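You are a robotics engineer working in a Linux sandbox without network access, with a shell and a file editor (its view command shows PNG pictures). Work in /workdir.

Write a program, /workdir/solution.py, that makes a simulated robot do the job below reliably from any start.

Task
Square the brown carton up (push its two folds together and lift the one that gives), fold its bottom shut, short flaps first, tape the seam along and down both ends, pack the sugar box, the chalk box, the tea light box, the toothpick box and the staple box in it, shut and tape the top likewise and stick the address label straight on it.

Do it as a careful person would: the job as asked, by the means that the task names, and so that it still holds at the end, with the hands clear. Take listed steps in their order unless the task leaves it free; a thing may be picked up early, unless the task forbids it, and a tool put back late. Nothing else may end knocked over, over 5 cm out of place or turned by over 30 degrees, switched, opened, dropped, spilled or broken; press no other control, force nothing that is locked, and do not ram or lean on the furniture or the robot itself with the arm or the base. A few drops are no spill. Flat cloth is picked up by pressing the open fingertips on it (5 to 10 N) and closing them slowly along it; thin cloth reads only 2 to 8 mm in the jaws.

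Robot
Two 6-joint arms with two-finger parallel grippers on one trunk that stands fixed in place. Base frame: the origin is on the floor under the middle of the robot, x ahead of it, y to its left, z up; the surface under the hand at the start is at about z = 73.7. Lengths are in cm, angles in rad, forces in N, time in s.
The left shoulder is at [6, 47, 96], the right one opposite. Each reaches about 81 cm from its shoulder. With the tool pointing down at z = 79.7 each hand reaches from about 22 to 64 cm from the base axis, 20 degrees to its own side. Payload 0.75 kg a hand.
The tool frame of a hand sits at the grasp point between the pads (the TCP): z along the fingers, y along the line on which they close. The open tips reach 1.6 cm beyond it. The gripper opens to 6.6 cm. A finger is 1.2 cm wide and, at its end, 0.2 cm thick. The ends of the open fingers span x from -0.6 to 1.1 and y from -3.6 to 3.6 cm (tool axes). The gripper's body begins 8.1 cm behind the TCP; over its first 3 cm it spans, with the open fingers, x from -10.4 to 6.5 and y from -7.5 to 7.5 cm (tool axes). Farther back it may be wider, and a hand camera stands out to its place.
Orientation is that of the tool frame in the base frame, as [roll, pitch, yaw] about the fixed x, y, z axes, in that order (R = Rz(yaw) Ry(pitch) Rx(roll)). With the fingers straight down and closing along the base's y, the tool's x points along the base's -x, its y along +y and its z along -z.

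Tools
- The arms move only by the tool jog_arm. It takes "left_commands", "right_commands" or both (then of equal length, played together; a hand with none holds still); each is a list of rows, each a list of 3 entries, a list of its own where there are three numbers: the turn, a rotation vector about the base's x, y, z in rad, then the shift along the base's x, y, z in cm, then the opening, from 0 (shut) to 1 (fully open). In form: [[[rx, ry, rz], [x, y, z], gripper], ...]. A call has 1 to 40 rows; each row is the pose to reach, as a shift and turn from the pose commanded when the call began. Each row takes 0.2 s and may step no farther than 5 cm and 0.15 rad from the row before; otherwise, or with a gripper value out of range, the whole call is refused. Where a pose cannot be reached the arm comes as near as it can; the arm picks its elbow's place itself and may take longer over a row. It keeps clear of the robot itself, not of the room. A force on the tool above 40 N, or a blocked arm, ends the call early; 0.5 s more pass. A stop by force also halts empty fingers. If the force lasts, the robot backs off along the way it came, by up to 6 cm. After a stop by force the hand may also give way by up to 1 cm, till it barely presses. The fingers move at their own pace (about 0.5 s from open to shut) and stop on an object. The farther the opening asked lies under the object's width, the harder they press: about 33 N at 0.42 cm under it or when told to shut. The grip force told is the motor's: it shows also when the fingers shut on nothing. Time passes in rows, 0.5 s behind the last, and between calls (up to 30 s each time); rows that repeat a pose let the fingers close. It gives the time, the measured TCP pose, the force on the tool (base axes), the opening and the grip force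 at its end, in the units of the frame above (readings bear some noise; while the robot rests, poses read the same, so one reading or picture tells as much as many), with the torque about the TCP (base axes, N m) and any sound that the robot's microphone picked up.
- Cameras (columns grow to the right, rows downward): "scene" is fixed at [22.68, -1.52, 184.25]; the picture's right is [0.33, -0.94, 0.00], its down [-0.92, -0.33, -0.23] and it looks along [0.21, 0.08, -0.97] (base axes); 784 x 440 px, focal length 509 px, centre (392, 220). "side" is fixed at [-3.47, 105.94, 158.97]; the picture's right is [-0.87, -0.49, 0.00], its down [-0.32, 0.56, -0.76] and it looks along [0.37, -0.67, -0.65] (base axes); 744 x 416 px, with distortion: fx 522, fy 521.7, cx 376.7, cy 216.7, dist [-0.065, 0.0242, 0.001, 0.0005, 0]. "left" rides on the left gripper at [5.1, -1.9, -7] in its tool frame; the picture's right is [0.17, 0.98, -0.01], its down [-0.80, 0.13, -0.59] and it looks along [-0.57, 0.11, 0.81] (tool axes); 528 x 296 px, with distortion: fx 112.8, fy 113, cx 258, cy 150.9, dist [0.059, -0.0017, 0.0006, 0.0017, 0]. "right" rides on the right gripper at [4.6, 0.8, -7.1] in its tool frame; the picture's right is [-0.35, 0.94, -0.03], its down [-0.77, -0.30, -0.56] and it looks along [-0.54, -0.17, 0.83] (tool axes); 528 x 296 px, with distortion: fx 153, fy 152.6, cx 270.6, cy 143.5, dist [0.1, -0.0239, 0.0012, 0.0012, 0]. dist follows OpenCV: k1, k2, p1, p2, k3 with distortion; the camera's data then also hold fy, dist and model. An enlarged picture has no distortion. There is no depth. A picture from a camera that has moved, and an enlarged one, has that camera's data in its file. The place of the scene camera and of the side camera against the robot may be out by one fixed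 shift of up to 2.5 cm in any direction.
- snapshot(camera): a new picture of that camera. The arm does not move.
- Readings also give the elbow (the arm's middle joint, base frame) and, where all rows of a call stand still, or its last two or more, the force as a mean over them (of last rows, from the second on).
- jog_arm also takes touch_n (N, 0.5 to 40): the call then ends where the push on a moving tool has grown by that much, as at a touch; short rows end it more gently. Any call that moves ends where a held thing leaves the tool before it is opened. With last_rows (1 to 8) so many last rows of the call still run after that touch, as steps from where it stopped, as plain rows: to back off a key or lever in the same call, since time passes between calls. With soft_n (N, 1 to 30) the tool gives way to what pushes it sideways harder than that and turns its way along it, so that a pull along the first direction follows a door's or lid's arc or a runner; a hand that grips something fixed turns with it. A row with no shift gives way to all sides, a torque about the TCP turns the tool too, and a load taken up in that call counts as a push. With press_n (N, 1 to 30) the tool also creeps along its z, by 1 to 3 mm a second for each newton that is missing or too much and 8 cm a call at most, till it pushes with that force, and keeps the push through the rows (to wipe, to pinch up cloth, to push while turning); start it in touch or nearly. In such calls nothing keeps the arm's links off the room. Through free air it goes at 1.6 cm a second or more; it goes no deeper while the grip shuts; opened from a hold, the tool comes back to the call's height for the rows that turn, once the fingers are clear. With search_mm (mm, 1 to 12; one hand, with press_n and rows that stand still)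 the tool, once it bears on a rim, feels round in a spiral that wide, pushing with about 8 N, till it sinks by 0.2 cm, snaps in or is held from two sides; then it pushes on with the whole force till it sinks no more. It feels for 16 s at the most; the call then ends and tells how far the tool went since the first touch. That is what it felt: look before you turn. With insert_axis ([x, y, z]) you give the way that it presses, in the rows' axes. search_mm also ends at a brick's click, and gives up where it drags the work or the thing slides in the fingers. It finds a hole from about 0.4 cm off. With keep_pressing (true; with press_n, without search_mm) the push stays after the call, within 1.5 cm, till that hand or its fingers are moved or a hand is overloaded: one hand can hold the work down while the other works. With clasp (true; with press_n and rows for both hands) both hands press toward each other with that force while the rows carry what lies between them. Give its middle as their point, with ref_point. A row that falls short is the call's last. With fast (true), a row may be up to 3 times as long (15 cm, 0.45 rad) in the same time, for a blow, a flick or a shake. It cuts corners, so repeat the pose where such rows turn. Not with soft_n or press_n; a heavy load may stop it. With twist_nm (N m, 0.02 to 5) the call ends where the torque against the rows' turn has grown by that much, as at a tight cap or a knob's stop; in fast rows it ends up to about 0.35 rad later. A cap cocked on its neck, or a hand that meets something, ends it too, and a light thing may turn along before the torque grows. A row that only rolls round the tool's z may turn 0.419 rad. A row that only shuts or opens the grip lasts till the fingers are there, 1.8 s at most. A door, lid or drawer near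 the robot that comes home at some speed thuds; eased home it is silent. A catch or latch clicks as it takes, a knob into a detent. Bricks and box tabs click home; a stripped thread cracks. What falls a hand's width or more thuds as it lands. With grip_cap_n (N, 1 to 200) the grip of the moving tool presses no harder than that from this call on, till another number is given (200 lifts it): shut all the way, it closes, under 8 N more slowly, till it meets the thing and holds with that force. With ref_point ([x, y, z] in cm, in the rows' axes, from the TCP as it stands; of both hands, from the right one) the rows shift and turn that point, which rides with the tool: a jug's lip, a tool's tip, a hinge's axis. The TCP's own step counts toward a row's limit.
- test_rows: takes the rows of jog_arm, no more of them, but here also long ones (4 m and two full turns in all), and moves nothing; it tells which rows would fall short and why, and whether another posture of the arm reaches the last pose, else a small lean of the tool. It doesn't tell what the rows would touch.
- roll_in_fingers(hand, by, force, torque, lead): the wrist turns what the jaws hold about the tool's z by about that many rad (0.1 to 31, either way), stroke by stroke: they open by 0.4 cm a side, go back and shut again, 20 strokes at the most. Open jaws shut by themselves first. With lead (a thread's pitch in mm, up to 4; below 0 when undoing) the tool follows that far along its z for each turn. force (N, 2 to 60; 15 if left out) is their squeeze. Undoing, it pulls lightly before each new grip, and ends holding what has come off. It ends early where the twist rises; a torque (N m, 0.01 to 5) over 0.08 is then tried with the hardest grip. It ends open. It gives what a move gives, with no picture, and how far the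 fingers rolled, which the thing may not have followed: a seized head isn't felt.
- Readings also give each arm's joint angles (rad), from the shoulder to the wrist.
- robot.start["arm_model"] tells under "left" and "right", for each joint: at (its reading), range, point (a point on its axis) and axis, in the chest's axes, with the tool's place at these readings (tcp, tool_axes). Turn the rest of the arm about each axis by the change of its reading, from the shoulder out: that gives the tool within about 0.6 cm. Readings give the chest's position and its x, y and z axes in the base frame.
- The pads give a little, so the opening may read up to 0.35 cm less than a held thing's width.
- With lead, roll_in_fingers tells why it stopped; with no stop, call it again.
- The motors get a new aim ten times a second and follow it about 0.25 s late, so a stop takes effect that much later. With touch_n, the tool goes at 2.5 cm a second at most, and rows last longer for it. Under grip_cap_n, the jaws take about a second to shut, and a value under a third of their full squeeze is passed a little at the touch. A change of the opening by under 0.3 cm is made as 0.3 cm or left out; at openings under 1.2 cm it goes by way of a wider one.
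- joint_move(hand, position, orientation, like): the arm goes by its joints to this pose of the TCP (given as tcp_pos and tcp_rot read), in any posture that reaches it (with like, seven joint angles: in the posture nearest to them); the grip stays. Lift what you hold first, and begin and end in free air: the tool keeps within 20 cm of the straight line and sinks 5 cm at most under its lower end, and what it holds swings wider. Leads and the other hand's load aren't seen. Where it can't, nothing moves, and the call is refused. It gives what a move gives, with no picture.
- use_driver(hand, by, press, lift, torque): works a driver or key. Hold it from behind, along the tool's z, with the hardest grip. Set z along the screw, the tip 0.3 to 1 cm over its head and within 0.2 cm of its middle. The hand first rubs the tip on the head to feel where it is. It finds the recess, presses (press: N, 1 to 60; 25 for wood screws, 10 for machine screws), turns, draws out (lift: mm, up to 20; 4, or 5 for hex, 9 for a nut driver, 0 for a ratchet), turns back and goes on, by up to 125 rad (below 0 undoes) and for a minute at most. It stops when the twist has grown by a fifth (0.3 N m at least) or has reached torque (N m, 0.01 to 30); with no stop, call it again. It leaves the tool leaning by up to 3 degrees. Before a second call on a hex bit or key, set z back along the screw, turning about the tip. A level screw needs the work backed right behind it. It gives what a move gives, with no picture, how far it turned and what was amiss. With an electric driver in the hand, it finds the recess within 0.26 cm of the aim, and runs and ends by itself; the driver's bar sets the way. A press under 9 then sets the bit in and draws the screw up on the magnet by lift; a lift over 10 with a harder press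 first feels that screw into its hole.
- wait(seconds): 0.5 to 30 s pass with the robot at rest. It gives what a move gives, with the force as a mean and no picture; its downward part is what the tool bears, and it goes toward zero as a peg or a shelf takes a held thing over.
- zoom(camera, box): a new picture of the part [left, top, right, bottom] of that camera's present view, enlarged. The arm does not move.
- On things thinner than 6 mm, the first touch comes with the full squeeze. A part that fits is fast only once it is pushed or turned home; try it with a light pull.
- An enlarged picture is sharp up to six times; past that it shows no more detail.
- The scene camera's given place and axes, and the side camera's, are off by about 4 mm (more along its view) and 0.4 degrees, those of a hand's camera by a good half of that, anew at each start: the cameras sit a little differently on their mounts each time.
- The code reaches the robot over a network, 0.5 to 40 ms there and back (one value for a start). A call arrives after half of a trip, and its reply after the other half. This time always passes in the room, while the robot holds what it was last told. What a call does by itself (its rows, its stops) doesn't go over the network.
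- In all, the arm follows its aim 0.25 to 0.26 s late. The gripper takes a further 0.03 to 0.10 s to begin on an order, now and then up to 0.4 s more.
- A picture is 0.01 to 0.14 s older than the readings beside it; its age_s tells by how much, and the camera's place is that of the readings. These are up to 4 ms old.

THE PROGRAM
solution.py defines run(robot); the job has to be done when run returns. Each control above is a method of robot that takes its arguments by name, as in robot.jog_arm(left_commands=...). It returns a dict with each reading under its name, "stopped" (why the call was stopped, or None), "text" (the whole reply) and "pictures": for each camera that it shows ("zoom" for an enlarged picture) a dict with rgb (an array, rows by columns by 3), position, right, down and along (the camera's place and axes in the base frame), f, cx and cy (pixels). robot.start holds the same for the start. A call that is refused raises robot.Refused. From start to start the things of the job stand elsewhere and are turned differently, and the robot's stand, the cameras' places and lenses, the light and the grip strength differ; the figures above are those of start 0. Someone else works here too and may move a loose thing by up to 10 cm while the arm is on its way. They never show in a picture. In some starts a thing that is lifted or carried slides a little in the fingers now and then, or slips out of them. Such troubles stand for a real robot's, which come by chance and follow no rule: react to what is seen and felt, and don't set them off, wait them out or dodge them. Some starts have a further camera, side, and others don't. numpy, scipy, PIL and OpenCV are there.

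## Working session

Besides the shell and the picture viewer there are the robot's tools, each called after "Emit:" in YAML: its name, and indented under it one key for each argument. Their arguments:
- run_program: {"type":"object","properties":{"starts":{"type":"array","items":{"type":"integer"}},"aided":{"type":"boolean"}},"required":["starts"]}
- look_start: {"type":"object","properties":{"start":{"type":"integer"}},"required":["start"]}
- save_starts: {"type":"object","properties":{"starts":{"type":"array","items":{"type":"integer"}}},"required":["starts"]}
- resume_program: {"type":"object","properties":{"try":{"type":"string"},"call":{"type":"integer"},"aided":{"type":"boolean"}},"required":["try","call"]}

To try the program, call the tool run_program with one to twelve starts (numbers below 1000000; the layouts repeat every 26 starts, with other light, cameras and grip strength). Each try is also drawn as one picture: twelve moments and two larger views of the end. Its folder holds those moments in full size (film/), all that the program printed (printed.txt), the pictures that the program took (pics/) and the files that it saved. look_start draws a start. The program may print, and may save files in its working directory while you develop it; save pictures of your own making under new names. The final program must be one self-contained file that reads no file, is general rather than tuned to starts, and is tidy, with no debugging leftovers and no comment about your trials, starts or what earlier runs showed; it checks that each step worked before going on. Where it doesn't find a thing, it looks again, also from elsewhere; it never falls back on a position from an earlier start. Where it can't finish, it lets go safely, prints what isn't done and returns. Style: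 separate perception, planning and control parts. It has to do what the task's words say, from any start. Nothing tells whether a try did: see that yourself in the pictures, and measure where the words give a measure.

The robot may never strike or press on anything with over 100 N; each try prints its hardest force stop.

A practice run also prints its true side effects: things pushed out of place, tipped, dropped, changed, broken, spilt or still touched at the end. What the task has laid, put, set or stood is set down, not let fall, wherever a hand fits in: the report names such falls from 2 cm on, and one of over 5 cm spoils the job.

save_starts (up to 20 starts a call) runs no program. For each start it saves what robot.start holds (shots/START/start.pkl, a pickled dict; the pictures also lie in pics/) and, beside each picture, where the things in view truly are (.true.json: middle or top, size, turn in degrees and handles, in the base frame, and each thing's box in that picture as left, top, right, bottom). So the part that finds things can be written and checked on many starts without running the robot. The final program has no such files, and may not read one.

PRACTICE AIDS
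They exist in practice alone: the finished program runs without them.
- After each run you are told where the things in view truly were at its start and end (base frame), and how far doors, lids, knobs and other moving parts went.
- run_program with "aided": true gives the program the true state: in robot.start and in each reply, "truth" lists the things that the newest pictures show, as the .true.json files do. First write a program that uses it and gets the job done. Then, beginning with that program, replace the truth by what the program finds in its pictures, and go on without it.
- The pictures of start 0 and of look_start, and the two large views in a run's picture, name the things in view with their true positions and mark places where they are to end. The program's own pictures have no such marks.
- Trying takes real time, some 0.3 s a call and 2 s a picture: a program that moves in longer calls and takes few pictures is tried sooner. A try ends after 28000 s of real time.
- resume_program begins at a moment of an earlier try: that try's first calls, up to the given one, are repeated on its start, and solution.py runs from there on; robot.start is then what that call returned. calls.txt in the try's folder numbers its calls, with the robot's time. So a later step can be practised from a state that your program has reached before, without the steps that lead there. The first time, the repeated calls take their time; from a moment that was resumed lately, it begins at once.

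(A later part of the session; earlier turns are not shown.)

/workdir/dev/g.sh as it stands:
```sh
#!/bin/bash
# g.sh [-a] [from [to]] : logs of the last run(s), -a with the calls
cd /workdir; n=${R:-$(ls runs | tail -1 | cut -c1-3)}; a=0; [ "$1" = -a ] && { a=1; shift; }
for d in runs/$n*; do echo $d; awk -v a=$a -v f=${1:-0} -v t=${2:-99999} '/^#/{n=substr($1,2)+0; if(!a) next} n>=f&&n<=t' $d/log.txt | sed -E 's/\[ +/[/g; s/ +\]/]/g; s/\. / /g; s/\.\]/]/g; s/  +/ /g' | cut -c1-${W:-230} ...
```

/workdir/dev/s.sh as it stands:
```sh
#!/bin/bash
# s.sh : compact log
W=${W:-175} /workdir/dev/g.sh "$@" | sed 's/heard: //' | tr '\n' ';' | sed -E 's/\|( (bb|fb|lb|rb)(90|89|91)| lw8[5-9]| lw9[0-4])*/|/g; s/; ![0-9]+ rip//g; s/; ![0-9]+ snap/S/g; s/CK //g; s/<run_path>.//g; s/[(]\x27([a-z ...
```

Emit:
run_program:
  starts: [8,21,3,10,19]
  aided: true

```text
start 8: the program ran to its end; ended at 1081 s after 513 calls; force stops 1, the hardest at 58 N; side effects: branch carton left top is still touched; branch carton front top is still touched; branch carton right top is still touched; picture: runs/109_start8/film.png
truly, at the start (base frame, cm): brown carton middle [35.6, 12.9, 73.4], turned -95.0 degrees; sugar box middle [36.2, 35.0, 75.0], turned 71.0 degrees; brown carton inside top [31.1, 13.2, 81.0], turned -95.0 degrees; chalk box middle [64.1, 14.6, 74.3], turned -6.0 degrees; tea light box middle [54.4, 24.1, 74.9], turned -22.0 degrees; toothpick box middle [67.4, 27.3, 74.9], turned 80.0 degrees; staple box middle [48.9, 48.4, 74.5], turned 83.0 degrees; address label middle [35.0, -40.8, 80.7], turned -79.0 degrees; brown carton back bottom flap middle [25.5, -1.4, 74.3], turned to 0.0 degrees (shut 90.0, open 0.0); brown carton back wall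 middle [34.4, -2.1, 74.3], turned to 178.0 degrees (shut 90.0, open 0.0); brown carton front bottom flap middle [26.7, 13.6, 73.4], turned to 0.0 degrees (shut 90.0, open 0.0); brown carton back top flap middle [43.3, -2.8, 74.3], turned to 0.0 degrees (shut 90.0, open 0.0); brown carton left bottom flap middle [27.3, 16.5, 74.0], turned to 0.0 degrees (shut 90.0, open 0.0); brown carton left wall middle [35.8, 15.9, 74.0], turned to 2.0 degrees (shut 90.0, open 0.0); brown carton front top flap middle [44.4, 12.2, 73.4], turned to 0.0 degrees (shut 90.0, open 0.0); brown carton left top flap middle [44.3, 15.2, 74.0], turned to 0.0 degrees (shut 90.0, open 0.0)
truly, at the end (base frame, cm): brown carton middle [40.1, 6.4, 78.4], turned -53.0 degrees; sugar box middle [33.4, 1.0, 75.3], turned 38.0 degrees; brown carton inside top [33.9, 1.8, 74.0], turned -53.0 degrees; chalk box middle [33.6, 1.2, 78.2], turned -143.0 degrees; tea light box middle [37.8, -5.1, 75.6], turned -147.0 degrees; toothpick box middle [29.0, 6.1, 75.6], turned 38.0 degrees; staple box middle [35.6, 2.4, 80.6], turned -141.0 degrees; address label middle [35.0, -40.8, 80.7], turned -79.0 degrees; brown carton back wall middle [28.2, -3.4, 78.4], turned to 92.4 degrees (shut 90.0, open 0.0); brown carton left top flap middle [30.1, 7.1, 83.1], turned to 90.7 degrees (shut 90.0, open 0.0); brown carton back top flap middle [25.8, -5.2, 85.8], turned to -53.0 degrees (shut 90.0, open 0.0); brown carton right top flap middle [38.2, -4.1, 82.8], turned to 94.1 degrees (shut 90.0, open 0.0); brown carton front top flap middle [39.7, 6.1, 87.3], turned to 6.5 degrees (shut 90.0, open 0.0); brown carton back bottom flap middle [31.2, -1.1, 73.4], turned to 90.0 degrees (shut 90.0, open 0.0); brown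 carton left wall middle [27.7, 10.0, 78.4], turned to 87.6 degrees (shut 90.0, open 0.0); brown carton left bottom flap middle [30.1, 7.1, 73.7], turned to 89.7 degrees (shut 90.0, open 0.0)
truly, parts that move: brown carton back bottom flap turns from 90 (shut) to 0 (open) degrees: 0 at the start, -1 to 90.3 on the way, 90 at the end; brown carton back wall turns from 90 (shut) to 0 (open) degrees: 178 at the start, 45 to 178 on the way, 92.4 at the end; brown carton front bottom flap turns from 90 (shut) to 0 (open) degrees: 0 at the start, -1.5 to 90.3 on the way, 90 at the end; brown carton back top flap turns from 90 (shut) to 0 (open) degrees: 0 at the start, -90.8 to 21.4 on the way, -53 at the end; brown carton left bottom flap turns from 90 (shut) to 0 (open) degrees: 0 at the start, -12.9 to 131.3 on the way, 89.7 at the end; brown carton left wall turns from 90 (shut) to 0 (open) degrees: 2 at the start, 2 to 135 on the way, 87.6 at the end; brown carton front top flap turns from 90 (shut) to 0 (open) degrees: 0 at the start, -11.8 to 6.5 on the way, 6.5 at the end; brown carton left top flap turns from 90 (shut) to 0 (open) degrees: 0 at the start, -12.1 to 132 on the way, 90.7 at the end

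start 21: the program ran to its end; ended at 404 s after 204 calls; force stops 0; side effects: none; picture: runs/109_start21/film.png
truly, at the start (base frame, cm): sugar box middle [49.1, 11.1, 75.7], turned 82.0 degrees; brown carton inside top [45.0, -10.9, 81.7], turned -111.0 degrees; chalk box middle [58.6, 3.4, 75.0], turned -129.0 degrees; tea light box middle [44.2, 25.7, 75.6], turned 10.0 degrees; toothpick box middle [32.6, -6.5, 75.6], turned 31.0 degrees; staple box middle [53.4, 20.5, 75.2], turned -2.0 degrees; address label middle [36.5, -62.9, 81.4], turned -123.0 degrees; brown carton back bottom flap middle [35.4, -23.3, 75.0], turned to 0.0 degrees (shut 90.0, open 0.0); brown carton back wall middle [43.7, -26.5, 75.0], turned to 178.0 degrees (shut 90.0, open 0.0); brown carton left bottom flap middle [42.3, -6.6, 74.7], turned to 0.0 degrees (shut 90.0, open 0.0); brown carton front bottom flap middle [40.8, -9.3, 74.0], turned to 0.0 degrees (shut 90.0, open 0.0); brown carton left wall middle [50.2, -9.7, 74.7], turned to 2.0 degrees (shut 90.0, open 0.0); brown carton back top flap middle [51.9, -29.7, 75.0], turned to 0.0 degrees (shut 90.0, open 0.0); red tape gun middle [38.6, -46.0, 76.8], turned 31.0 degrees; brown carton front top flap middle [57.4, -15.7, 74.0], turned to 0.0 degrees (shut 90.0, open 0.0); brown carton left top flap middle [58.1, -12.8, 74.7], turned to 0.0 degrees (shut 90.0, open 0.0)
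truly, at the end (base frame, cm): brown carton middle [30.5, -5.3, 86.5], turned -46.0 degrees; sugar box middle [53.5, 32.3, 75.7], turned 134.0 degrees; brown carton inside top [36.0, 0.0, 91.0], turned -46.0 degrees; chalk box middle [45.9, 40.4, 75.0], turned -9.0 degrees; tea light box middle [44.2, 25.7, 75.6], turned 10.0 degrees; toothpick box middle [37.4, 34.9, 75.6], turned -111.0 degrees; staple box middle [53.4, 20.5, 75.2], turned -2.0 degrees; address label middle [36.5, -62.9, 81.4], turned -123.0 degrees; label feeder middle [38.7, -64.3, 77.6], turned -123.0 degrees
truly, parts that move: brown carton back bottom flap turns from 90 (shut) to 0 (open) degrees: 0 at the start, -0.6 to 0 on the way, -0.6 at the end; brown carton back wall turns from 90 (shut) to 0 (open) degrees: 178 at the start, 45 to 178 on the way, 90 at the end; brown carton left bottom flap turns from 90 (shut) to 0 (open) degrees: 0 at the start, -14.1 to 0 on the way, -0.9 at the end; brown carton front bottom flap turns from 90 (shut) to 0 (open) degrees: 0 at the start, 0 to 0.4 on the way, 0.4 at the end; brown carton left wall turns from 90 (shut) to 0 (open) degrees: 2 at the start, 2 to 135 on the way, 90 at the end; brown carton back top flap turns from 90 (shut) to 0 (open) degrees: 0 at the start, 0 to 0 on the way, -0 at the end; brown carton front top flap turns from 90 (shut) to 0 (open) degrees: 0 at the start, -0.6 to 0.6 on the way, 0.6 at the end; brown carton left top flap turns from 90 (shut) to 0 (open) degrees: 0 at the start, -0.3 to 0 on the way, -0.3 at the end

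start 3: the program ran to its end; ended at 1235 s after 567 calls; force stops 0; side effects: none; picture: runs/109_start3/film.png
truly, at the start (base frame, cm): brown carton middle [39.0, 9.3, 74.0], turned -56.0 degrees; sugar box middle [34.4, 45.6, 75.7], turned -15.0 degrees; brown carton inside top [35.3, 6.8, 81.7], turned -56.0 degrees; chalk box middle [34.4, 27.1, 75.0], turned -79.0 degrees; tea light box middle [50.9, 36.8, 75.6], turned -113.0 degrees; toothpick box middle [47.9, 48.5, 75.6], turned -28.0 degrees; staple box middle [62.4, 36.9, 75.2], turned -117.0 degrees; address label middle [58.9, -36.9, 81.4], turned -78.0 degrees; brown carton front bottom flap middle [31.6, 4.4, 74.0], turned to 0.0 degrees (shut 90.0, open 0.0); brown carton back bottom flap middle [40.0, -8.1, 75.0], turned to 0.0 degrees (shut 90.0, open 0.0); brown carton left bottom flap middle [30.3, 7.1, 74.7], turned to 0.0 degrees (shut 90.0, open 0.0); brown carton back wall middle [47.4, -3.1, 75.0], turned to 178.0 degrees (shut 90.0, open 0.0); brown carton left wall middle [37.3, 11.8, 74.7], turned to 2.0 degrees (shut 90.0, open 0.0); brown carton front top flap middle [46.4, 14.3, 74.0], turned to 0.0 degrees (shut 90.0, open 0.0); brown carton back top flap middle [54.7, 1.9, 75.0], turned to 0.0 degrees (shut 90.0, open 0.0); brown carton left top flap middle [44.3, 16.6, 74.7], turned to 0.0 degrees (shut 90.0, open 0.0)
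truly, at the end (base frame, cm): brown carton middle [7.6, 72.1, 15.4], turned 67.0 degrees; sugar box middle [5.7, 74.3, 5.5], turned -47.0 degrees; chalk box middle [8.5, 73.1, 4.6], turned -41.0 degrees; tea light box middle [7.7, 79.3, 4.3], turned 123.0 degrees; toothpick box middle [3.2, 69.1, 3.7], turned -48.0 degrees; staple box middle [10.2, 77.6, 3.5], turned 128.0 degrees; address label middle [59.2, -36.7, 81.4], turned -79.0 degrees
truly, parts that move: brown carton front bottom flap turns from 90 (shut) to 0 (open) degrees: 0 at the start, 0 to 90.3 on the way, 90 at the end; brown carton back bottom flap turns from 90 (shut) to 0 (open) degrees: 0 at the start, -0.3 to 90.3 on the way, 90 at the end; brown carton left bottom flap turns from 90 (shut) to 0 (open) degrees: 0 at the start, -13.4 to 129.8 on the way, 89.7 at the end; brown carton back wall turns from 90 (shut) to 0 (open) degrees: 178 at the start, 45 to 178 on the way, 92.5 at the end; brown carton left wall turns from 90 (shut) to 0 (open) degrees: 2 at the start, 2 to 135 on the way, 87.5 at the end; brown carton front top flap turns from 90 (shut) to 0 (open) degrees: 0 at the start, -12.6 to 90.3 on the way, 90.2 at the end; brown carton back top flap turns from 90 (shut) to 0 (open) degrees: 0 at the start, -100.4 to 90.3 on the way, 90.2 at the end; brown carton left top flap turns from 90 (shut) to 0 (open) degrees: 0 at the start, -12.7 to 129.9 on the way, 89.9 at the end

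start 10: the program ran to its end; ended at 552 s after 262 calls; force stops 0; side effects: none; picture: runs/109_start10/film.png
truly, at the start (base frame, cm): sugar box middle [36.9, 30.0, 76.4], turned -107.0 degrees; brown carton inside top [43.5, 12.5, 82.4], turned -78.0 degrees; chalk box middle [58.0, 42.5, 75.7], turned -176.0 degrees; tea light box middle [46.8, 38.6, 76.3], turned -143.0 degrees; toothpick box middle [67.6, 36.5, 76.3], turned -102.0 degrees; staple box middle [66.6, 16.0, 75.9], turned 57.0 degrees; address label middle [47.5, -38.3, 82.1], turned -78.0 degrees; brown carton back bottom flap middle [42.3, -3.0, 75.7], turned to 0.0 degrees (shut 90.0, open 0.0); brown carton left bottom flap middle [38.9, 14.7, 75.4], turned to 0.0 degrees (shut 90.0, open 0.0); brown carton left wall middle [47.2, 16.4, 75.4], turned to 2.0 degrees (shut 90.0, open 0.0); brown carton front bottom flap middle [39.2, 11.6, 74.8], turned to 0.0 degrees (shut 90.0, open 0.0); brown carton back wall middle [51.0, -1.2, 75.7], turned to 178.0 degrees (shut 90.0, open 0.0); brown carton left top flap middle [55.5, 18.2, 75.4], turned to 0.0 degrees (shut 90.0, open 0.0); brown carton front top flap middle [56.5, 15.3, 74.8], turned to 0.0 degrees (shut 90.0, open 0.0); brown carton back top flap middle [59.7, 0.7, 75.7], turned to 0.0 degrees (shut 90.0, open 0.0)
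truly, at the end (base frame, cm): brown carton middle [39.2, -14.3, 87.2], turned -44.0 degrees; sugar box middle [35.2, 38.7, 76.4], turned 74.0 degrees; brown carton inside top [44.5, -8.7, 91.7], turned -44.0 degrees; chalk box middle [58.0, 42.5, 75.7], turned -176.0 degrees; tea light box middle [47.1, 42.5, 76.3], turned 114.0 degrees; toothpick box middle [67.6, 36.5, 76.3], turned -102.0 degrees; staple box middle [66.6, 16.0, 75.9], turned 57.0 degrees; address label middle [47.5, -38.3, 82.1], turned -78.0 degrees
truly, parts that move: brown carton back bottom flap turns from 90 (shut) to 0 (open) degrees: 0 at the start, -0.2 to 90.3 on the way, 90.3 at the end; brown carton left bottom flap turns from 90 (shut) to 0 (open) degrees: 0 at the start, -13.5 to 136.6 on the way, 90 at the end; brown carton left wall turns from 90 (shut) to 0 (open) degrees: 2 at the start, 2 to 135 on the way, 87.9 at the end; brown carton front bottom flap turns from 90 (shut) to 0 (open) degrees: 0 at the start, 0 to 90.3 on the way, 90.3 at the end; brown carton back wall turns from 90 (shut) to 0 (open) degrees: 178 at the start, 45 to 178 on the way, 92.1 at the end; brown carton left top flap turns from 90 (shut) to 0 (open) degrees: 0 at the start, 0 to 0 on the way, 0 at the end; brown carton front top flap turns from 90 (shut) to 0 (open) degrees: 0 at the start, -1.9 to 1.1 on the way, -0.2 at the end; brown carton back top flap turns from 90 (shut) to 0 (open) degrees: 0 at the start, 0 to 2.5 on the way, 0.6 at the end

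start 19: the program ran to its end; ended at 654 s after 303 calls; force stops 0; side effects: none; picture: runs/109_start19/film.png
truly, at the start (base frame, cm): brown carton middle [40.2, 15.2, 75.0], turned -78.0 degrees; sugar box middle [34.8, 46.0, 76.6], turned 119.0 degrees; brown carton inside top [35.8, 14.2, 82.7], turned -78.0 degrees; chalk box middle [47.5, 35.4, 75.9], turned 5.0 degrees; tea light box middle [24.8, 46.2, 76.5], turned -142.0 degrees; toothpick box middle [22.1, 31.8, 76.5], turned -83.0 degrees; staple box middle [36.4, 29.0, 76.1], turned -114.0 degrees; address label middle [49.9, -34.1, 82.3], turned -86.0 degrees; brown carton back bottom flap middle [34.7, -1.3, 75.9], turned to 0.0 degrees (shut 90.0, open 0.0); brown carton front bottom flap middle [31.5, 13.3, 75.0], turned to 0.0 degrees (shut 90.0, open 0.0); brown carton left bottom flap middle [31.2, 16.3, 75.6], turned to 0.0 degrees (shut 90.0, open 0.0); brown carton back wall middle [43.4, 0.5, 75.9], turned to 178.0 degrees (shut 90.0, open 0.0); brown carton left wall middle [39.5, 18.1, 75.6], turned to 2.0 degrees (shut 90.0, open 0.0); brown carton back top flap middle [52.0, 2.4, 75.9], turned to 0.0 degrees (shut 90.0, open 0.0); brown carton front top flap middle [48.9, 17.1, 75.0], turned to 0.0 degrees (shut 90.0, open 0.0); brown carton left top flap middle [47.9, 19.9, 75.6], turned to 0.0 degrees (shut 90.0, open 0.0)
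truly, at the end (base frame, cm): brown carton middle [39.1, -14.2, 87.5], turned -42.0 degrees; sugar box middle [34.8, 46.0, 76.6], turned 119.0 degrees; brown carton inside top [44.2, -8.5, 91.9], turned -42.0 degrees; chalk box middle [47.5, 35.4, 75.9], turned 5.0 degrees; tea light box middle [24.8, 46.2, 76.5], turned -142.0 degrees; toothpick box middle [22.1, 31.8, 76.5], turned -83.0 degrees; staple box middle [47.7, 44.3, 76.1], turned -3.0 degrees; address label middle [49.9, -34.1, 82.3], turned -86.0 degrees; brown carton right bottom flap middle [49.6, -13.2, 92.1], turned to 90.0 degrees (shut 90.0, open 0.0); brown carton left bottom flap middle [39.2, -4.2, 92.1], turned to 90.0 degrees (shut 90.0, open 0.0); brown carton right wall middle [52.4, -15.9, 87.5], turned to 87.6 degrees (shut 90.0, open 0.0); brown carton left wall middle [36.5, -1.5, 87.5], turned to 87.6 degrees (shut 90.0, open 0.0); brown carton front bottom flap middle [41.6, -11.4, 92.5], turned to 90.3 degrees (shut 90.0, open 0.0); brown carton back bottom flap middle [47.3, -6.0, 92.5], turned to 90.3 degrees (shut 90.0, open 0.0); brown carton right top flap middle [52.4, -15.9, 79.0], turned to 0.0 degrees (shut 90.0, open 0.0); brown carton left top flap middle [36.5, -1.5, 79.0], turned to -0.0 degrees (shut 90.0, open 0.0)
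truly, parts that move: brown carton back bottom flap turns from 90 (shut) to 0 (open) degrees: 0 at the start, -0.2 to 90.3 on the way, 90.3 at the end; brown carton front bottom flap turns from 90 (shut) to 0 (open) degrees: 0 at the start, 0 to 90.3 on the way, 90.3 at the end; brown carton left bottom flap turns from 90 (shut) to 0 (open) degrees: 0 at the start, -14.8 to 135.3 on the way, 90 at the end; brown carton back wall turns from 90 (shut) to 0 (open) degrees: 178 at the start, 45 to 178 on the way, 92.4 at the end; brown carton left wall turns from 90 (shut) to 0 (open) degrees: 2 at the start, 2 to 135 on the way, 87.6 at the end; brown carton back top flap turns from 90 (shut) to 0 (open) degrees: 0 at the start, 0 to 1.6 on the way, 0.4 at the end; brown carton front top flap turns from 90 (shut) to 0 (open) degrees: 0 at the start, -1.1 to 1.2 on the way, -0.1 at the end; brown carton left top flap turns from 90 (shut) to 0 (open) degrees: 0 at the start, 0 to 0 on the way, -0 at the end
```

```bash
cd /workdir; W=260 dev/s.sh
```

```text
runs/109_start10;calibrate 65;w 35.9;w 33.9; fit#119 [0.2 -2.8] 0 [2] | ;square_up 119;MOVED#131 brown carton [50.9 -0.2 74.8] [30.2 -5.3 87.2];[0 75 1 79] lb82 rb79;[48 85 56 85] ;shut_bottom 165;r-RR;-r-RRR;-----RRR; held#231 [3.6 0 -0.3] rel104 G[4.7 -0.1 -0.7] rel103 tw0 ca1;r-RRS;tape_bottom 249; fit#251 None | C[39.2 -14.3 87.2] -44 90; fit#253 None | C[39.2 -14.3 87.2] -44 90;Trying again: the carton does not stand as it should.; fit#260 None | C[39.2 -14.3 87.2] -44 90; fit#262 None | C[39.2 -14.3 87.2] -44 90;FAIL [steps fill persist <lambda> ('_sc2', 2288), see_carton check] Halt: the carton does not stand as it should
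runs/109_start19;calibrate 68;w 36.1;w 34.2; fit#113 [0.2 -5] 1 [1] | ; fit#115 [0.2 -5] 1 [1] | ;square_up 115;[1 74 -1 70] lb82 rb80;[51 85 59 85] ;shut_bottom 161;Trying again: the tape gun has slipped out.;-rRR;-r-RRR;-----RRR;r-RRS;tape_bottom 277; fit#279 None | C[39.1 -14.2 87.5] -42 90; fit#281 None | C[39.1 -14.2 87.5] -42 90;Trying again: the carton does not stand as it should.; fit#290 None | C[39.1 -14.2 87.5] -42 90; fit#292 None | C[39.1 -14.2 87.5] -42 90;Trying again: the carton does not stand as it should.; fit#301 None | C[39.1 -14.2 87.5] -42 90; fit#303 None | C[39.1 -14.2 87.5] -42 90;FAIL [steps fill persist lay_down ('_sc2', 2288), see_carton check] Halt: the carton does not stand as it should
runs/109_start21;calibrate 64;SLID#83 toothpick box [-0.6 0.4 -0];MOVED#91 chalk box [58.6 3.4 75] [52.9 8 75];w 35.9;w 35.9;Trying again: the fold did not come up.; !138 thud;w 35.9;w 34.0; fit#179 [0.2 -5.2] 1 [-1] | ; fit#181 [0.2 -5.4] 1 [1] | ;square_up 181; fit#193 None | C[30.5 -5.3 86.5] -46 90; fit#195 None | C[30.5 -5.3 86.5] -46 90;Trying again: the carton does not stand as it should.;MOVED#196 brown carton [46.2 -14.6 74] [30.5 -5.3 86.5]; fit#202 None | C[30.5 -5.3 86.5] -46 90; fit#204 None | C[30.5 -5.3 86.5] -46 90;FAIL [steps shut_bottom stand_up persist <lambda> ('_sc2', 2288), see_carton] Halt: the carton does not stand as it should
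runs/109_start3;calibrate 65;MOVED#68 chalk box [34.8 27.3 75] [40.7 30.1 75];Trying again: the chalk box is not between the fingers.;w 33.8;Trying again: a fingertip went over its fold.;w 36.1;w 33.9; fit#153 [0.3 -5.1] -0 [2] | ; fit#155 [0.3 -5.1] -0 [2] | ;square_up 155;[2 66 -2 54] lb78 rb82;[53 85 52 85] ;shut_bottom 201; held#223 [4.1 0 -0.5] rel98 G[4.9 -0.4 -0.3] rel98 tw-0 ca0;r-RR; held#231 [4 0 -0.6] rel99 G[4 -0.6 -0] rel99 tw-1 ca2;-rRRR;-----RRR;r-RRS;tape_bottom 285;SLID#362 tea light box [0.4 0.1 0.5]; fit#379 [-0 -1.7] 1 [2 -1 0 -1 -1] err 0.4 -0.4 -1 | ;SLID#402 chalk box [0.2 0.1 0.7];fill 426;[3 82 -65 78] bt-59 lt78 rt79;[53 91 46 85] ;shut_top 462;r-_R;-rRRR;----RRRS;-----__;Trying again: the tape did not stick.; !544 stopped in row 6 (left hand): the arm was blocked (hand on something outside); the command snap; !546 right hand out of reach, approached as far as the arm can: row 18 (row 18: the arm can't take that pose from this posture; short by 0.6 cm and 0.035 rad) [0.57, 0.26, 1.48, -0.51, 1.26, 0.06] [0.35, 0.28, 1.87, -0.44, -0.04, -0.31]; !549 thud, thud; fit#550 None | C[7.6 72.1 15.4] 67 180; fit#552 None | C[7.6 72.1 15.4] 67 180;Trying again: the carton does not stand as it should.; fit#565 None | C[7.6 72.1 15.4] 67 180; fit#567 None | C[7.6 72.1 15.4] 67 180;FAIL [steps tape_top persist tape_seam ('_sc2', 2288), see_carton check] Halt: the carton does not stand as it should
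runs/109_start8;calibrate 67;w 35.9;w 34.0; fit#113 [0.4 -3.6] 1 [2] | ;square_up 113;[-1 62 0 57] lb79 rb81;[51 85 55 85] ;shut_bottom 159;r-RR;r-RRR;-----RRR;rR_S;tape_bottom 245; fit#247 [-0 0] 1 [-3 0 0 0 0] err -0.4 0.7 -1 |; !275 stopped in row 3 (right hand): the force on the tool passed its limit at 58 N (the reading;Trying again: stopped in row 3 (right hand): the force on the tool passed its limit at 58 N (the readings are from after the stop).;MOVED#307 toothpick box [67.4 27.3 74.9] [60.4 29 74.9];SLID#355 tea light box [-0.3 0.1 0.5];fill 444;[0 70 -55 77] bt-53 lt80 rt80; !462 left hand out of reach, approached as far as the arm can: row 2 (row 2: joint 4 at its end (1 is at the shoulder); short by 0.5 cm and 0.052 rad) [-0.86, 0.29, 2.5, -3.05, 0.99, 0.07] [1.01, 0.7, 1.3, 0.26, 1.06, 0.24];Trying again: an arm fell short of its pose.;[2 70 -56 77] bt-53 lt80 rt80; !487 left hand out of reach, approached as far as the arm can: row 2 (row 2: joint 4 at its end (1 is at the shoulder); short by 0.4 cm and 0.052 rad) [-0.86, 0.3, 2.49, -3.06, 0.98, 0.08] [1.0, 0.7, 1.3, 0.26, 1.06, 0.24];Trying again: an arm fell short of its pose.;[2 70 -55 77] bt-53 lt80 rt80; !512 left hand out of reach, approached as far as the arm can: row 3 (row 3: joint 4 at its end (1 is at the shoulder); short by 0.8 cm and 0.087 rad) [-0.86, 0.3, 2.48, -3.06, 0.98, 0.11] [1.0, 0.69, 1.31, 0.26, 1.06, 0.24];FAIL [steps shut_top fold_flaps persist attempt fold_long_flaps go] FellShort: an arm fell short of its pose;
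```

```bash
cd /workdir && wc -l src/*.py && cat src/20_sight.py | sed -n 1,260p
```

```text
   143 src/00_head.py
    32 src/05_arm.py
    90 src/15_things.py
   369 src/20_sight.py
   355 src/30_plan.py
    34 src/31_plan_pack.py
   122 src/32_plan_tape.py
    37 src/33_plan_label.py
   184 src/40_arms.py
   394 src/50_job.py
   212 src/52_job_tape.py
    61 src/54_job_pack.py
    46 src/56_job_label.py
    78 src/58_job_run.py
  2157 total


HUES = {"red": (-14, 14), "orange": (17, 36), "yellow": (35, 60), "green": (85, 160), "blue": (200, 240)}


def ramp(values, low, high):
    return np.clip((values - low) / (high - low), 0, 1).astype(np.float32)


class Camera:
    def __init__(self, picture, correction):
        self.position = apply(correction, picture["position"])
        self.axes = np.array([picture["right"], picture["down"], picture["along"]]) @ correction[:3, :3].T
        self.focal, self.centre = picture["f"], np.array([picture["cx"], picture["cy"]]) - 0.5

    def project(self, points):
        seen = (np.asarray(points) - self.position) @ self.axes.T
        return self.centre + self.focal * seen[..., :2] / np.maximum(seen[..., 2:], 1)

    def on_level(self, pixels, z):
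        """The points at a height that show at these pixels."""
        rays = (np.asarray(pixels) - self.centre) / self.focal @ self.axes[:2] + self.axes[2]
        return self.position + rays * (z - self.position[2]) / rays[..., 2:]


class View(Camera):
    """A picture with its camera, each pixel graded by how much it looks like each colour of the workplace."""

    def __init__(self, picture, correction=pose(), grey=None):
        super().__init__(picture, correction)
        self.rgb = cv2.GaussianBlur(picture["rgb"].astype(np.float32), (0, 0), 0.7)
        self.shape = self.rgb.shape[:2]
        self.open = picture["rgb"].any(axis=2).astype(np.float32)
        self.grey = self.table_grey() if grey is None else grey
        hue, depth, light = cv2.split(cv2.cvtColor(self.rgb / self.grey, cv2.COLOR_RGB2HSV))

        def tint(low, high, least, strength=depth):
            return ramp(np.abs(wrap(hue - (low + high) / 2)), (high - low) / 2 + 3, (high - low) / 2 - 1) \
                * ramp(strength, least - 0.06, least + 0.06) * ramp(light, 0.2, 0.35)

        pale, under_glare = ramp(depth, 0.29, 0.19), depth * np.maximum(light, 1)
        self.light = light
        self.tinge = {name: tint(*span, 0.22, under_glare) for name, span in HUES.items()}
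        self.colour = {"red": tint(*HUES["red"], 0.35, under_glare), "amber": tint(17, 58, 0.54), "brown": tint(19, 44, 0.25, under_glare),
                       "white": pale * ramp(light, 1.2, 1.45), "dark": ramp(depth, 0.35, 0.25) * ramp(light, 0.75, 0.6),
                       "table": pale * ramp(light, 0.6, 0.78) * ramp(light, 1.45, 1.2)}

    def table_grey(self):
        """The colour of the table top, which fills most of the space in front of the robot."""
        points = np.array([[x, y, 74.0] for x in range(28, 70) for y in range(-55, 55)])
        points = points[(points - self.position) @ self.axes[2] > 1]
        points = points[np.linalg.norm(points - self.position, axis=1) < 15 + 2 * (self.position[2] - 74)]
        columns, rows = self.project(points).round().astype(int).T
        shown = (columns >= 0) & (columns < self.shape[1]) & (rows >= 0) & (rows < self.shape[0])
        pixels = self.rgb[rows[shown], columns[shown]] if shown.sum() > 30 else self.rgb.reshape(-1, 3)
        depth = np.ptp(pixels, axis=1) / (pixels.max(axis=1) + 1)
        pixels = pixels[depth <= max(0.25, np.percentile(depth, 10))] + 0.5
        light = pixels.mean(axis=1)
        grey = np.median(pixels[(light >= np.percentile(light, 40)) & (light <= np.percentile(light, 80))], axis=0)
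        for _ in range(2):
            off = np.maximum(np.ptp(pixels / grey, axis=1) / 0.2, np.abs((pixels / grey).mean(axis=1) - 1) / 0.3)
            grey = np.median(pixels[off <= max(1, off.min())], axis=0)
        return grey

    def paint(self, solids):
        """The pixels that convex solids cover."""
        mask = np.zeros(self.shape, np.uint8)
        for solid in solids:
            cv2.fillConvexPoly(mask, cv2.convexHull(np.round(self.project(solid) * 16).astype(np.int32)), 1, shift=4)
        return mask

    def hide(self, solids, margin=0.7):
        """Marks what lies behind these solids as unseen."""
        self.open = self.open * (1 - self.paint([(solid[:, None] + block(*[margin] * 3)).reshape(-1, 3) for solid in solids]))
        return self

    def share(self, grades, solids):
        return cv2.mean(grades, self.paint(solids))[0]

    def total(self, grades, solids):
        mask = self.paint(solids)
        return cv2.mean(grades, mask)[0] * cv2.countNonZero(mask)

    def plan(self, grades, z):
        """The grades as seen straight from above, on the cells of the table plan."""
        pixels = self.project(np.dstack([PLAN, np.full(PLAN.shape[:2], z)])).astype(np.float32)
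        return cv2.remap(grades, pixels[..., 0], pixels[..., 1], cv2.INTER_LINEAR)


CELL = 0.25
PLAN = np.dstack(np.meshgrid(np.arange(10, 90, CELL), np.arange(-80, 80, CELL)))


def outline_mask(solids, origin=PLAN[0, 0], shape=PLAN.shape[:2]):
    """The cells of a plan that convex solids cover."""
    mask = np.zeros(shape, np.uint8)
    for solid in solids:
        cv2.fillConvexPoly(mask, cv2.convexHull(np.round((solid[:, :2] - origin) / CELL * 16).astype(np.int32)), 1, shift=4)
    return mask


def stencil(solids, yaw):
    """The turned outline of solids round the middle cell of a small plan."""
    cells = int(np.linalg.norm(np.vstack(solids)[:, :2], axis=1).max() / CELL) + 2
    turned = [solid @ rz(np.radians(yaw)).T for solid in solids]
    return outline_mask(turned, -cells * CELL, (2 * cells + 1,) * 2).astype(np.float32)


def coverage(plan, solids, yaw):
    """For each cell, the mean of a plan under the solids if they stood there."""
    kernel = stencil(solids, yaw)
    return cv2.filter2D(plan, -1, kernel / kernel.sum(), borderType=cv2.BORDER_CONSTANT)


def search(parts, yaws):
    """The match, place and yaw at which all parts of a thing, each a plan of its colour and solids, match best."""
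    found = []
    for yaw in yaws:
        match = np.prod([np.maximum(coverage(plan, solids, yaw), 0) for plan, solids in parts], axis=0)
        cell = np.unravel_index(match.argmax(), match.shape)
        found.append((match[cell] ** (1 / len(parts)), *PLAN[cell], yaw))
    return max(found)


def climb(score, start, steps, rounds=2):
    """The numbers near the start that give the highest score."""
    best, steps = np.array(start, float), np.array(steps, float)
    for lap in range(rounds):
        simplex = np.vstack([np.zeros(len(best)), np.eye(len(best)) * (-0.5) ** lap])
        best = best + steps * optimize.minimize(lambda u: -score(*(best + u * steps)), simplex[0], method="Nelder-Mead",
                                                options={"initial_simplex": simplex, "xatol": 0.03, "fatol": np.inf}).x
    return best


def trace(view, own, other, solids, reach):
    """Finds the edge between two grades along the outline of solids, within so many cm.

    Returns a function that tells, for the same solids placed elsewhere, by how many cm their outline misses it.
    """
    corners, first, samples, normals = np.vstack(solids), 0, [], []
    pixels, mask, each = view.project(corners), view.paint(solids), np.eye(len(corners))
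    for solid in solids:
        hull = first + cv2.convexHull(view.project(solid).astype(np.float32), returnPoints=False)[:, 0]
        for a, b in zip(hull, np.roll(hull, -1)):
            count = int(np.linalg.norm(corners[b] - corners[a]) / 0.5 + 0.5)
            samples += [each[a] + (each[b] - each[a]) * (i + 0.5) / count for i in range(count)]
            normals += [unit((pixels[b] - pixels[a])[::-1] * [1, -1])] * count
        first += len(solid)
    samples, normals, steps = np.array(samples), np.array(normals), np.linspace(-1.3, 1.3, 53)
    points, scale = view.project(samples @ corners), view.focal / np.maximum((samples @ corners - view.position) @ view.axes[2], 1)
    span = np.maximum(reach * scale, 5)

    def read(grades, offsets):
        where = (points[:, None] + offsets[..., None] * normals[:, None]).astype(np.float32)
        return cv2.remap(grades, where[..., 0], where[..., 1], cv2.INTER_LINEAR)

    inside, outside = (read(grades, span[:, None] * steps) * read(view.open, span[:, None] * steps) for grades in (own, other))
    step = ndimage.uniform_filter1d(inside, 6)[:, 3:-9] * ndimage.uniform_filter1d(outside, 6)[:, 10:-2]
    best = (step * (1 - 0.3 * np.abs(steps[6:-6]))).argmax(axis=1)
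    sure = (step.max(axis=1) > 0.3) & (read(mask, np.full((len(points), 1), 1.6))[:, 0] == 0)
    edge = points + (span * steps[6:-6][best])[:, None] * normals
    return lambda placed: (np.sum((view.project(samples @ np.vstack(placed)) - edge) * normals, axis=1) / scale)[sure]


def align(sightings, spread, reaches=(2.0, 1.0, 0.5)):
    """The numbers, each likely within its spread, for which outlines best follow the edges in the pictures.

    Each sighting is a view, the grades of a thing and of its background, and a function from the numbers to solids.
    Also returns how many cm of outline agree.
    """
    numbers, spread = np.zeros(len(spread)), np.asarray(spread, float)
    for reach in reaches:
        traces = [(trace(view, own, other, model(*numbers), reach), model) for view, own, other, model in sightings]

        def misses(trial):
            return np.concatenate([miss(model(*trial)) for miss, model in traces])

        def costs(trial):
            miss = misses(trial) / (0.3 * reach)
            return np.concatenate([np.sign(miss) * np.sqrt(np.log1p(miss ** 2)), 2 * trial / spread])

        numbers = optimize.least_squares(costs, numbers, x_scale=spread, xtol=1e-3, ftol=1e-4).x
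    return numbers, 0.5 * np.sum(np.abs(misses(numbers)) < 0.25)


def rim(x, y, width):
    """Four strips along the inside of a rectangle's edge."""
    return [block((s * x, s * (x - width)), y, 0) for s in (1, -1)] + [block(x, (s * y, s * (y - width)), 0) for s in (1, -1)]


def find_box(view, name, table, top):
    """The pose of a box on the part of the plan marked in top: a white panel in a frame of the box's colour."""
    (length, width, height), colour = BOXES[name]
    own, white = (view.plan(grades, table + height) * top for grades in (view.tinge[colour], view.colour["white"]))
    match, x, y, yaw = search([(own, rim(length / 2, width / 2, 0.5)), (white, [block(length / 2 - 0.8, width / 2 - 0.8, 0)]),
                               (1 - np.maximum(own, white), rim(length / 2 + 2, width / 2 + 2, 1))], range(0, 180, 10))
    return fit_box(view, name, place(x, y, table + height / 2, yaw)) if match > 0.42 else None


def fit_box(view, name, guess):
    own = view.tinge[BOXES[name][1]]
    grades, corners = 2 * own + 1.5 * view.colour["white"] + view.colour["dark"] - 1, box_corners(name)

    def T(x, y, yaw):
        return pose(guess[:3, 3] + [x, y, 0], rz(np.radians(yaw)) @ guess[:3, :3])

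    found = T(*climb(lambda *p: view.total(grades, [apply(T(*p), corners)]), [0, 0, 0], [0.6, 0.6, 6]))
    return found if view.share(own, [apply(found, corners)]) > 0.08 and view.share(grades, [apply(found, corners)]) > 0.2 else None


def find_flat_carton(view, table, depth=0.001):
    plan = view.plan(view.colour["brown"] * (1 - view.colour["amber"]) * ramp(view.light, 0.6, 0.8), table + 1)
    match, x, y, yaw = search([(plan, [FLAT_CARTON]), (1 - plan, rim(15, 20.5, 2))], range(-90, 90, 5))
    return fit_flat_carton(view, place(x, y, table, yaw), depth) if match > 0.7 else None


def card_sighting(view, model):
    return view, view.colour["brown"], (1 - view.colour["brown"]) * ramp(view.light, 0.45, 0.65), model


def fit_flat_carton(view, guess, depth):
    """The flat carton's pose. Its size in the picture may tell its distance to be off by about depth."""
    ray = unit(guess[:3, 3] - view.position)

    def T(x, y, yaw, farther):
        return pose(farther * ray) @ guess @ place(x, y, 0, yaw)

    found, agreed = align([card_sighting(view, lambda *p: moved(T(*p), FLAT_LAYERS))], [3, 3, 8, depth])
    return T(*found) if agreed > 50 else None


def fit_carton(view, guess, shape, spread=()):
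    """The pose of the opened carton near a guess, and the further numbers that its shape takes. None if it isn't there."""
    rest, grades = [0] * len(spread), (2 * view.colour["brown"] - view.colour["amber"] - 1) * view.open
    solids = shape(*rest)
    x, y, yaw = climb(lambda x, y, yaw: view.total(grades, moved(guess @ place(x, y, 0, yaw), solids)), [0, 0, 0], [3, 3, 8], 1)
    guess = guess @ place(x, y, 0, yaw)
    sighting = card_sighting(view, lambda x, y, yaw, *more: moved(guess @ place(x, y, 0, yaw), shape(*more)))
    (x, y, yaw, *more), agreed = align([sighting], [2, 2, 6, *spread])
    found = guess @ place(x, y, 0, yaw)
    filled = view.total((grades - 0.6 * view.open) * (1 - view.colour["white"]), moved(found, shape(*more))) > 0
    return (found, more) if agreed > 25 and filled else None


def fit_arm(hand, looks, flat):
    """The errors of an arm's joint zeros, base and camera mount, from its postures and views of the flat carton."""
    def errors(*p):
        return np.radians(p[:6]), pose(SHOULDER[hand]) @ nudged(*p[6:12]) @ pose(-SHOULDER[hand]), nudged(*p[12:])

    def model(q):
        def solids(*p):
            zero, base, mount = errors(*p)
            return moved(forward(hand, q)[0] @ inv(base @ forward(hand, q + zero)[0] @ mount) @ flat, FLAT_LAYERS)
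        return solids

    spread = [1.5, 1.5, 1.5, 4, 2, 4] + [2] * 3 + [0.5] * 3 + [0.2] * 3 + [0.3] * 3
    found, agreed = align([card_sighting(view, model(q)) for q, view in looks], spread, (5, 3, 1.5, 0.7, 0.5))
    return errors(*found) if agreed > 45 * len(looks) else None
```

```bash
cd /workdir && cat src/15_things.py && cat src/58_job_run.py && ls && ls -d tries/109* runs/109* 2>/dev/null
```

```text
def cos(degrees):
    return np.cos(np.radians(degrees))


def sin(degrees):
    return np.sin(np.radians(degrees))


def place(x, y, z, yaw):
    return pose([x, y, z], rz(np.radians(yaw)))


def heading(direction):
    return np.degrees(np.arctan2(direction[1], direction[0]))


def wrap(degrees, period=360):
    return (degrees + period / 2) % period - period / 2


def block(x, y, z):
    """Corners of a block; a single number stands for a span from minus to plus that number."""
    x, y, z = (span if np.ndim(span) else (-span, span) for span in (x, y, z))
    return np.array([[a, b, c] for a in x for b in y for c in z], float)


def moved(T, solids):
    return [apply(T, solid) for solid in solids]


def drum(centre, radius, z):
    return np.array([[centre[0] + radius * cos(a), centre[1] + radius * sin(a), c] for a in range(0, 360, 15) for c in z])


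# Boxes have their frame in their middle, x along their length.
BOXES = {"sugar box": ((10.5, 5.0, 3.6), "orange"), "tea light box": ((8.2, 4.2, 3.4), "red"),
         "toothpick box": ((7.0, 4.8, 3.4), "yellow"), "chalk box": ((8.8, 5.2, 2.2), "green"),
         "staple box": ((6.6, 4.0, 2.6), "blue")}

# The tape gun has its frame in the handle's middle, x toward the roller and z away from the side plate.
GUN_HEIGHT, GUN_MIDDLE, ROLLER, ROLLER_RADIUS = 2.9, pose([9.35, 1.75, 0]), np.array([23.55, -3.35, 0.0]), 1.15
GUN_HANDLE, GUN_ROLL = block((-6, 6.9), 1.05, 1.6), drum((13.0, 2.5), 5.5, (-2.4, 2.4))
GUN_HUB, GUN_ROLLER = drum((13.0, 2.5), 3.75, (2.4,)), drum(ROLLER, ROLLER_RADIUS, (-2.6, 2.6))
GUN_PLATE = np.array([[x, y, -2.75] for x, y in ((6, -1.2), (6, 1.2), (13, 5.5), (24, -2.3), (24, -4.4))])
GUN_BLOCKS = [block((-6, 6), 1.1, 1.6), block((6, 8), 1.3, 2.9), block((18, 24.7), (-4.5, 1), 2.9),
              *(apply(place(13.0, 2.5, 0, yaw), block(5.4, 2.2, 2.9)) for yaw in range(0, 180, 45))]

# The label's frame is in its middle, x from its free end into the feeder.
LABEL, LABEL_HEIGHT, FEEDER = block(5.7, 3.8, 0.0), 7.55, block((-2.6, 7.7), 6.3, (-7.5, -0.1))

# The carton's frame is in its middle, y along the seam and z toward the flaps that are being worked on.
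HALF_WIDTH, HALF_LENGTH, LONG_HINGE, SHORT_HINGE, FLAP, BOARD = 7.5, 10.5, 5.05, 4.65, 7.6, 0.4
LID = LONG_HINGE + BOARD / 2
OPEN, FOLDED, SHUT = (0, -8, 0, -8), (50, 85, 50, 85), (90, 90, 90, 90)  # angles of the four flaps
FLAT_CARTON = block(12.7, 17.8, (0.0, 1.3))
FLAT_LAYERS = [block(12.7, (-3, 17.8), (0, 0.4)), block(12.3, (-17.8, -3), (0.25, 0.65)),
               block(12.3, (3, 17.8), (0.6, 1.0)), block(12.7, (-17.8, 3), (0.9, 1.3))]

# The gripper's rail, body, bracket, camera and wrist in the tool frame, and the platform that the arms stand on.
HAND_BODY = [block(1.8, 7.5, (-10, -7.6)), block(3.2, 4, (-10, -7.6)), block((-10.6, 1.5), 2.5, (-14, -10)),
             block((3.9, 6.8), 2.7, (-9, -6.7)), block(3, 3, (-23, -14))]
PLATFORM = block((-20, 17.5), 62, (60, 83.6))


def hand_solids(gap):
    finger = block(1, (0, 1), (-7.6, 1.6)) * np.tile([[3.3, 3.0, 1], [0.85, 0.25, 1]], (4, 1)) + [0.25, gap / 2, 0]
    return [finger, finger * [1, -1, 1], *HAND_BODY]


def arm_solids(hand, q, gap):
    T, elbow, wrist = forward(hand, q)
    links = [apply(pose(elbow, tool_axes(end - elbow, rz(q[0]) @ Y)), block(3.5, 3, (-3, 32))) for end in (SHOULDER[hand], wrist)]
    return moved(T, hand_solids(gap)) + links


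def box_corners(name):
    return block(*np.array(BOXES[name][0]) / 2)


def carton_panels(upper=(0, 0, 0, 0), lower=True, shear=0.0):
    """Walls and flaps of the opened carton. upper: how far the flaps at +x, +y, -x and -y are folded in, in degrees."""
    panels = []
    for side, angle in enumerate(upper):
        out, half, hinge = (HALF_LENGTH, HALF_WIDTH, SHORT_HINGE) if side % 2 else (HALF_WIDTH, HALF_LENGTH, LONG_HINGE)
        wall = block((out, out + BOARD), half + BOARD / 2, (-hinge - FLAP * lower, hinge))
        flap = apply(pose([out, 0, hinge], ry(-np.radians(angle))), block((0, BOARD), half - 0.3, (0, FLAP)))
        panels += [panel @ rz(side * np.pi / 2).T @ [[cos(shear), sin(shear), 0], [0, 1, 0], [0, 0, 1]] for panel in (wall, flap)]
    return panels

    def square_up(self):
        def attempt():
            self.open_carton(next(heights))
            self.overbend()

        heights = cycle((1.0, 0.85, 1.15, 0.75))
        self.persist(attempt, self.survey, 6)

    def stand_up(self):
        self.persist(self.upend, lambda: self.see_tube(self.tube, self.foot > LID + 1))
        self.persist(self.turn_to_bench, lambda: self.see_carton(OPEN))

    def fold_flaps(self, splay):
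        def attempt():
            self.fold_short_flaps(splay)
            self.fold_long_flaps(splay)

        self.persist(attempt, lambda: check(max(self.see_carton((0, 50, -splay, 50))[::2]) < 25, "a long flap is in the short flaps' way"))

    def shut_bottom(self):
        self.stand_up()
        self.fold_flaps(0)

    def tape_bottom(self):
        self.persist(self.tape_seam)
        self.put_gun(bench_room(self.work.table))
        self.park()

    def fill(self):
        self.persist(self.lay_down, lambda: self.see_carton(SHUT))
        self.stand_up()
        self.persist(self.splay_near_flap, lambda: self.see_carton((0, 0, -SPLAY / 2, 0)))
        self.pack()

    def shut_top(self):
        self.see_carton((0, 0, -SPLAY, 0))
        self.fold_flaps(SPLAY)

    def tape_top(self):
        self.persist(self.tape_seam)
        goal = place(*LABEL_BENCH[:2], self.carton[2, 3], LABEL_BENCH[2])
        self.put_gun(label_room(self.work, self.carton, goal))
        self.park()
        self.see_carton(SHUT)
        self.persist(lambda: self.slide_carton(goal, SHUT), lambda: self.see_carton(SHUT))

    def return_gun(self):
        """Lays the gun back where it was at the start, unless it lies there."""
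        for _ in range(3):
            self.look_over_table()
            self.work.gun = self.seek("tape gun", lambda view: find_gun(view, self.work.table))
            if travel_time(self.work.gun @ GUN_MIDDLE, self.gun_home @ GUN_MIDDLE, 3, 12) < 1:
                return
            self.lift_gun()
            self.lay_gun(gun_spot(self.work, self.gun_home))
        raise Halt("the tape gun is not back in its place")


STEPS = {"find the things": Job.calibrate, "square the carton up": Job.square_up, "fold the bottom shut": Job.shut_bottom,
         "tape the bottom": Job.tape_bottom, "pack the boxes": Job.fill, "fold the top shut": Job.shut_top,
         "tape the top": Job.tape_top, "stick the label on": Job.stick_label, "put the tape gun back": Job.return_gun}


def run(robot):
    job, undone = Job(robot), list(STEPS)
    try:
        while undone:
            STEPS[undone[0]](job)
            undone.pop(0)
        print("The carton is packed, taped and labelled.")
    except Halt as failure:
        job.let_go()
        if job.gun_home is not None:
            with suppress(Halt):
                job.return_gun()
                undone.pop()
        print(f"Stopped: {failure}. Not done: {', '.join(undone) or 'nothing'}.")
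__pycache__
dev
exp
pics
runs
shots
solution.py
src
start0
view
runs/109_start10
runs/109_start19
runs/109_start21
runs/109_start3
runs/109_start8
```

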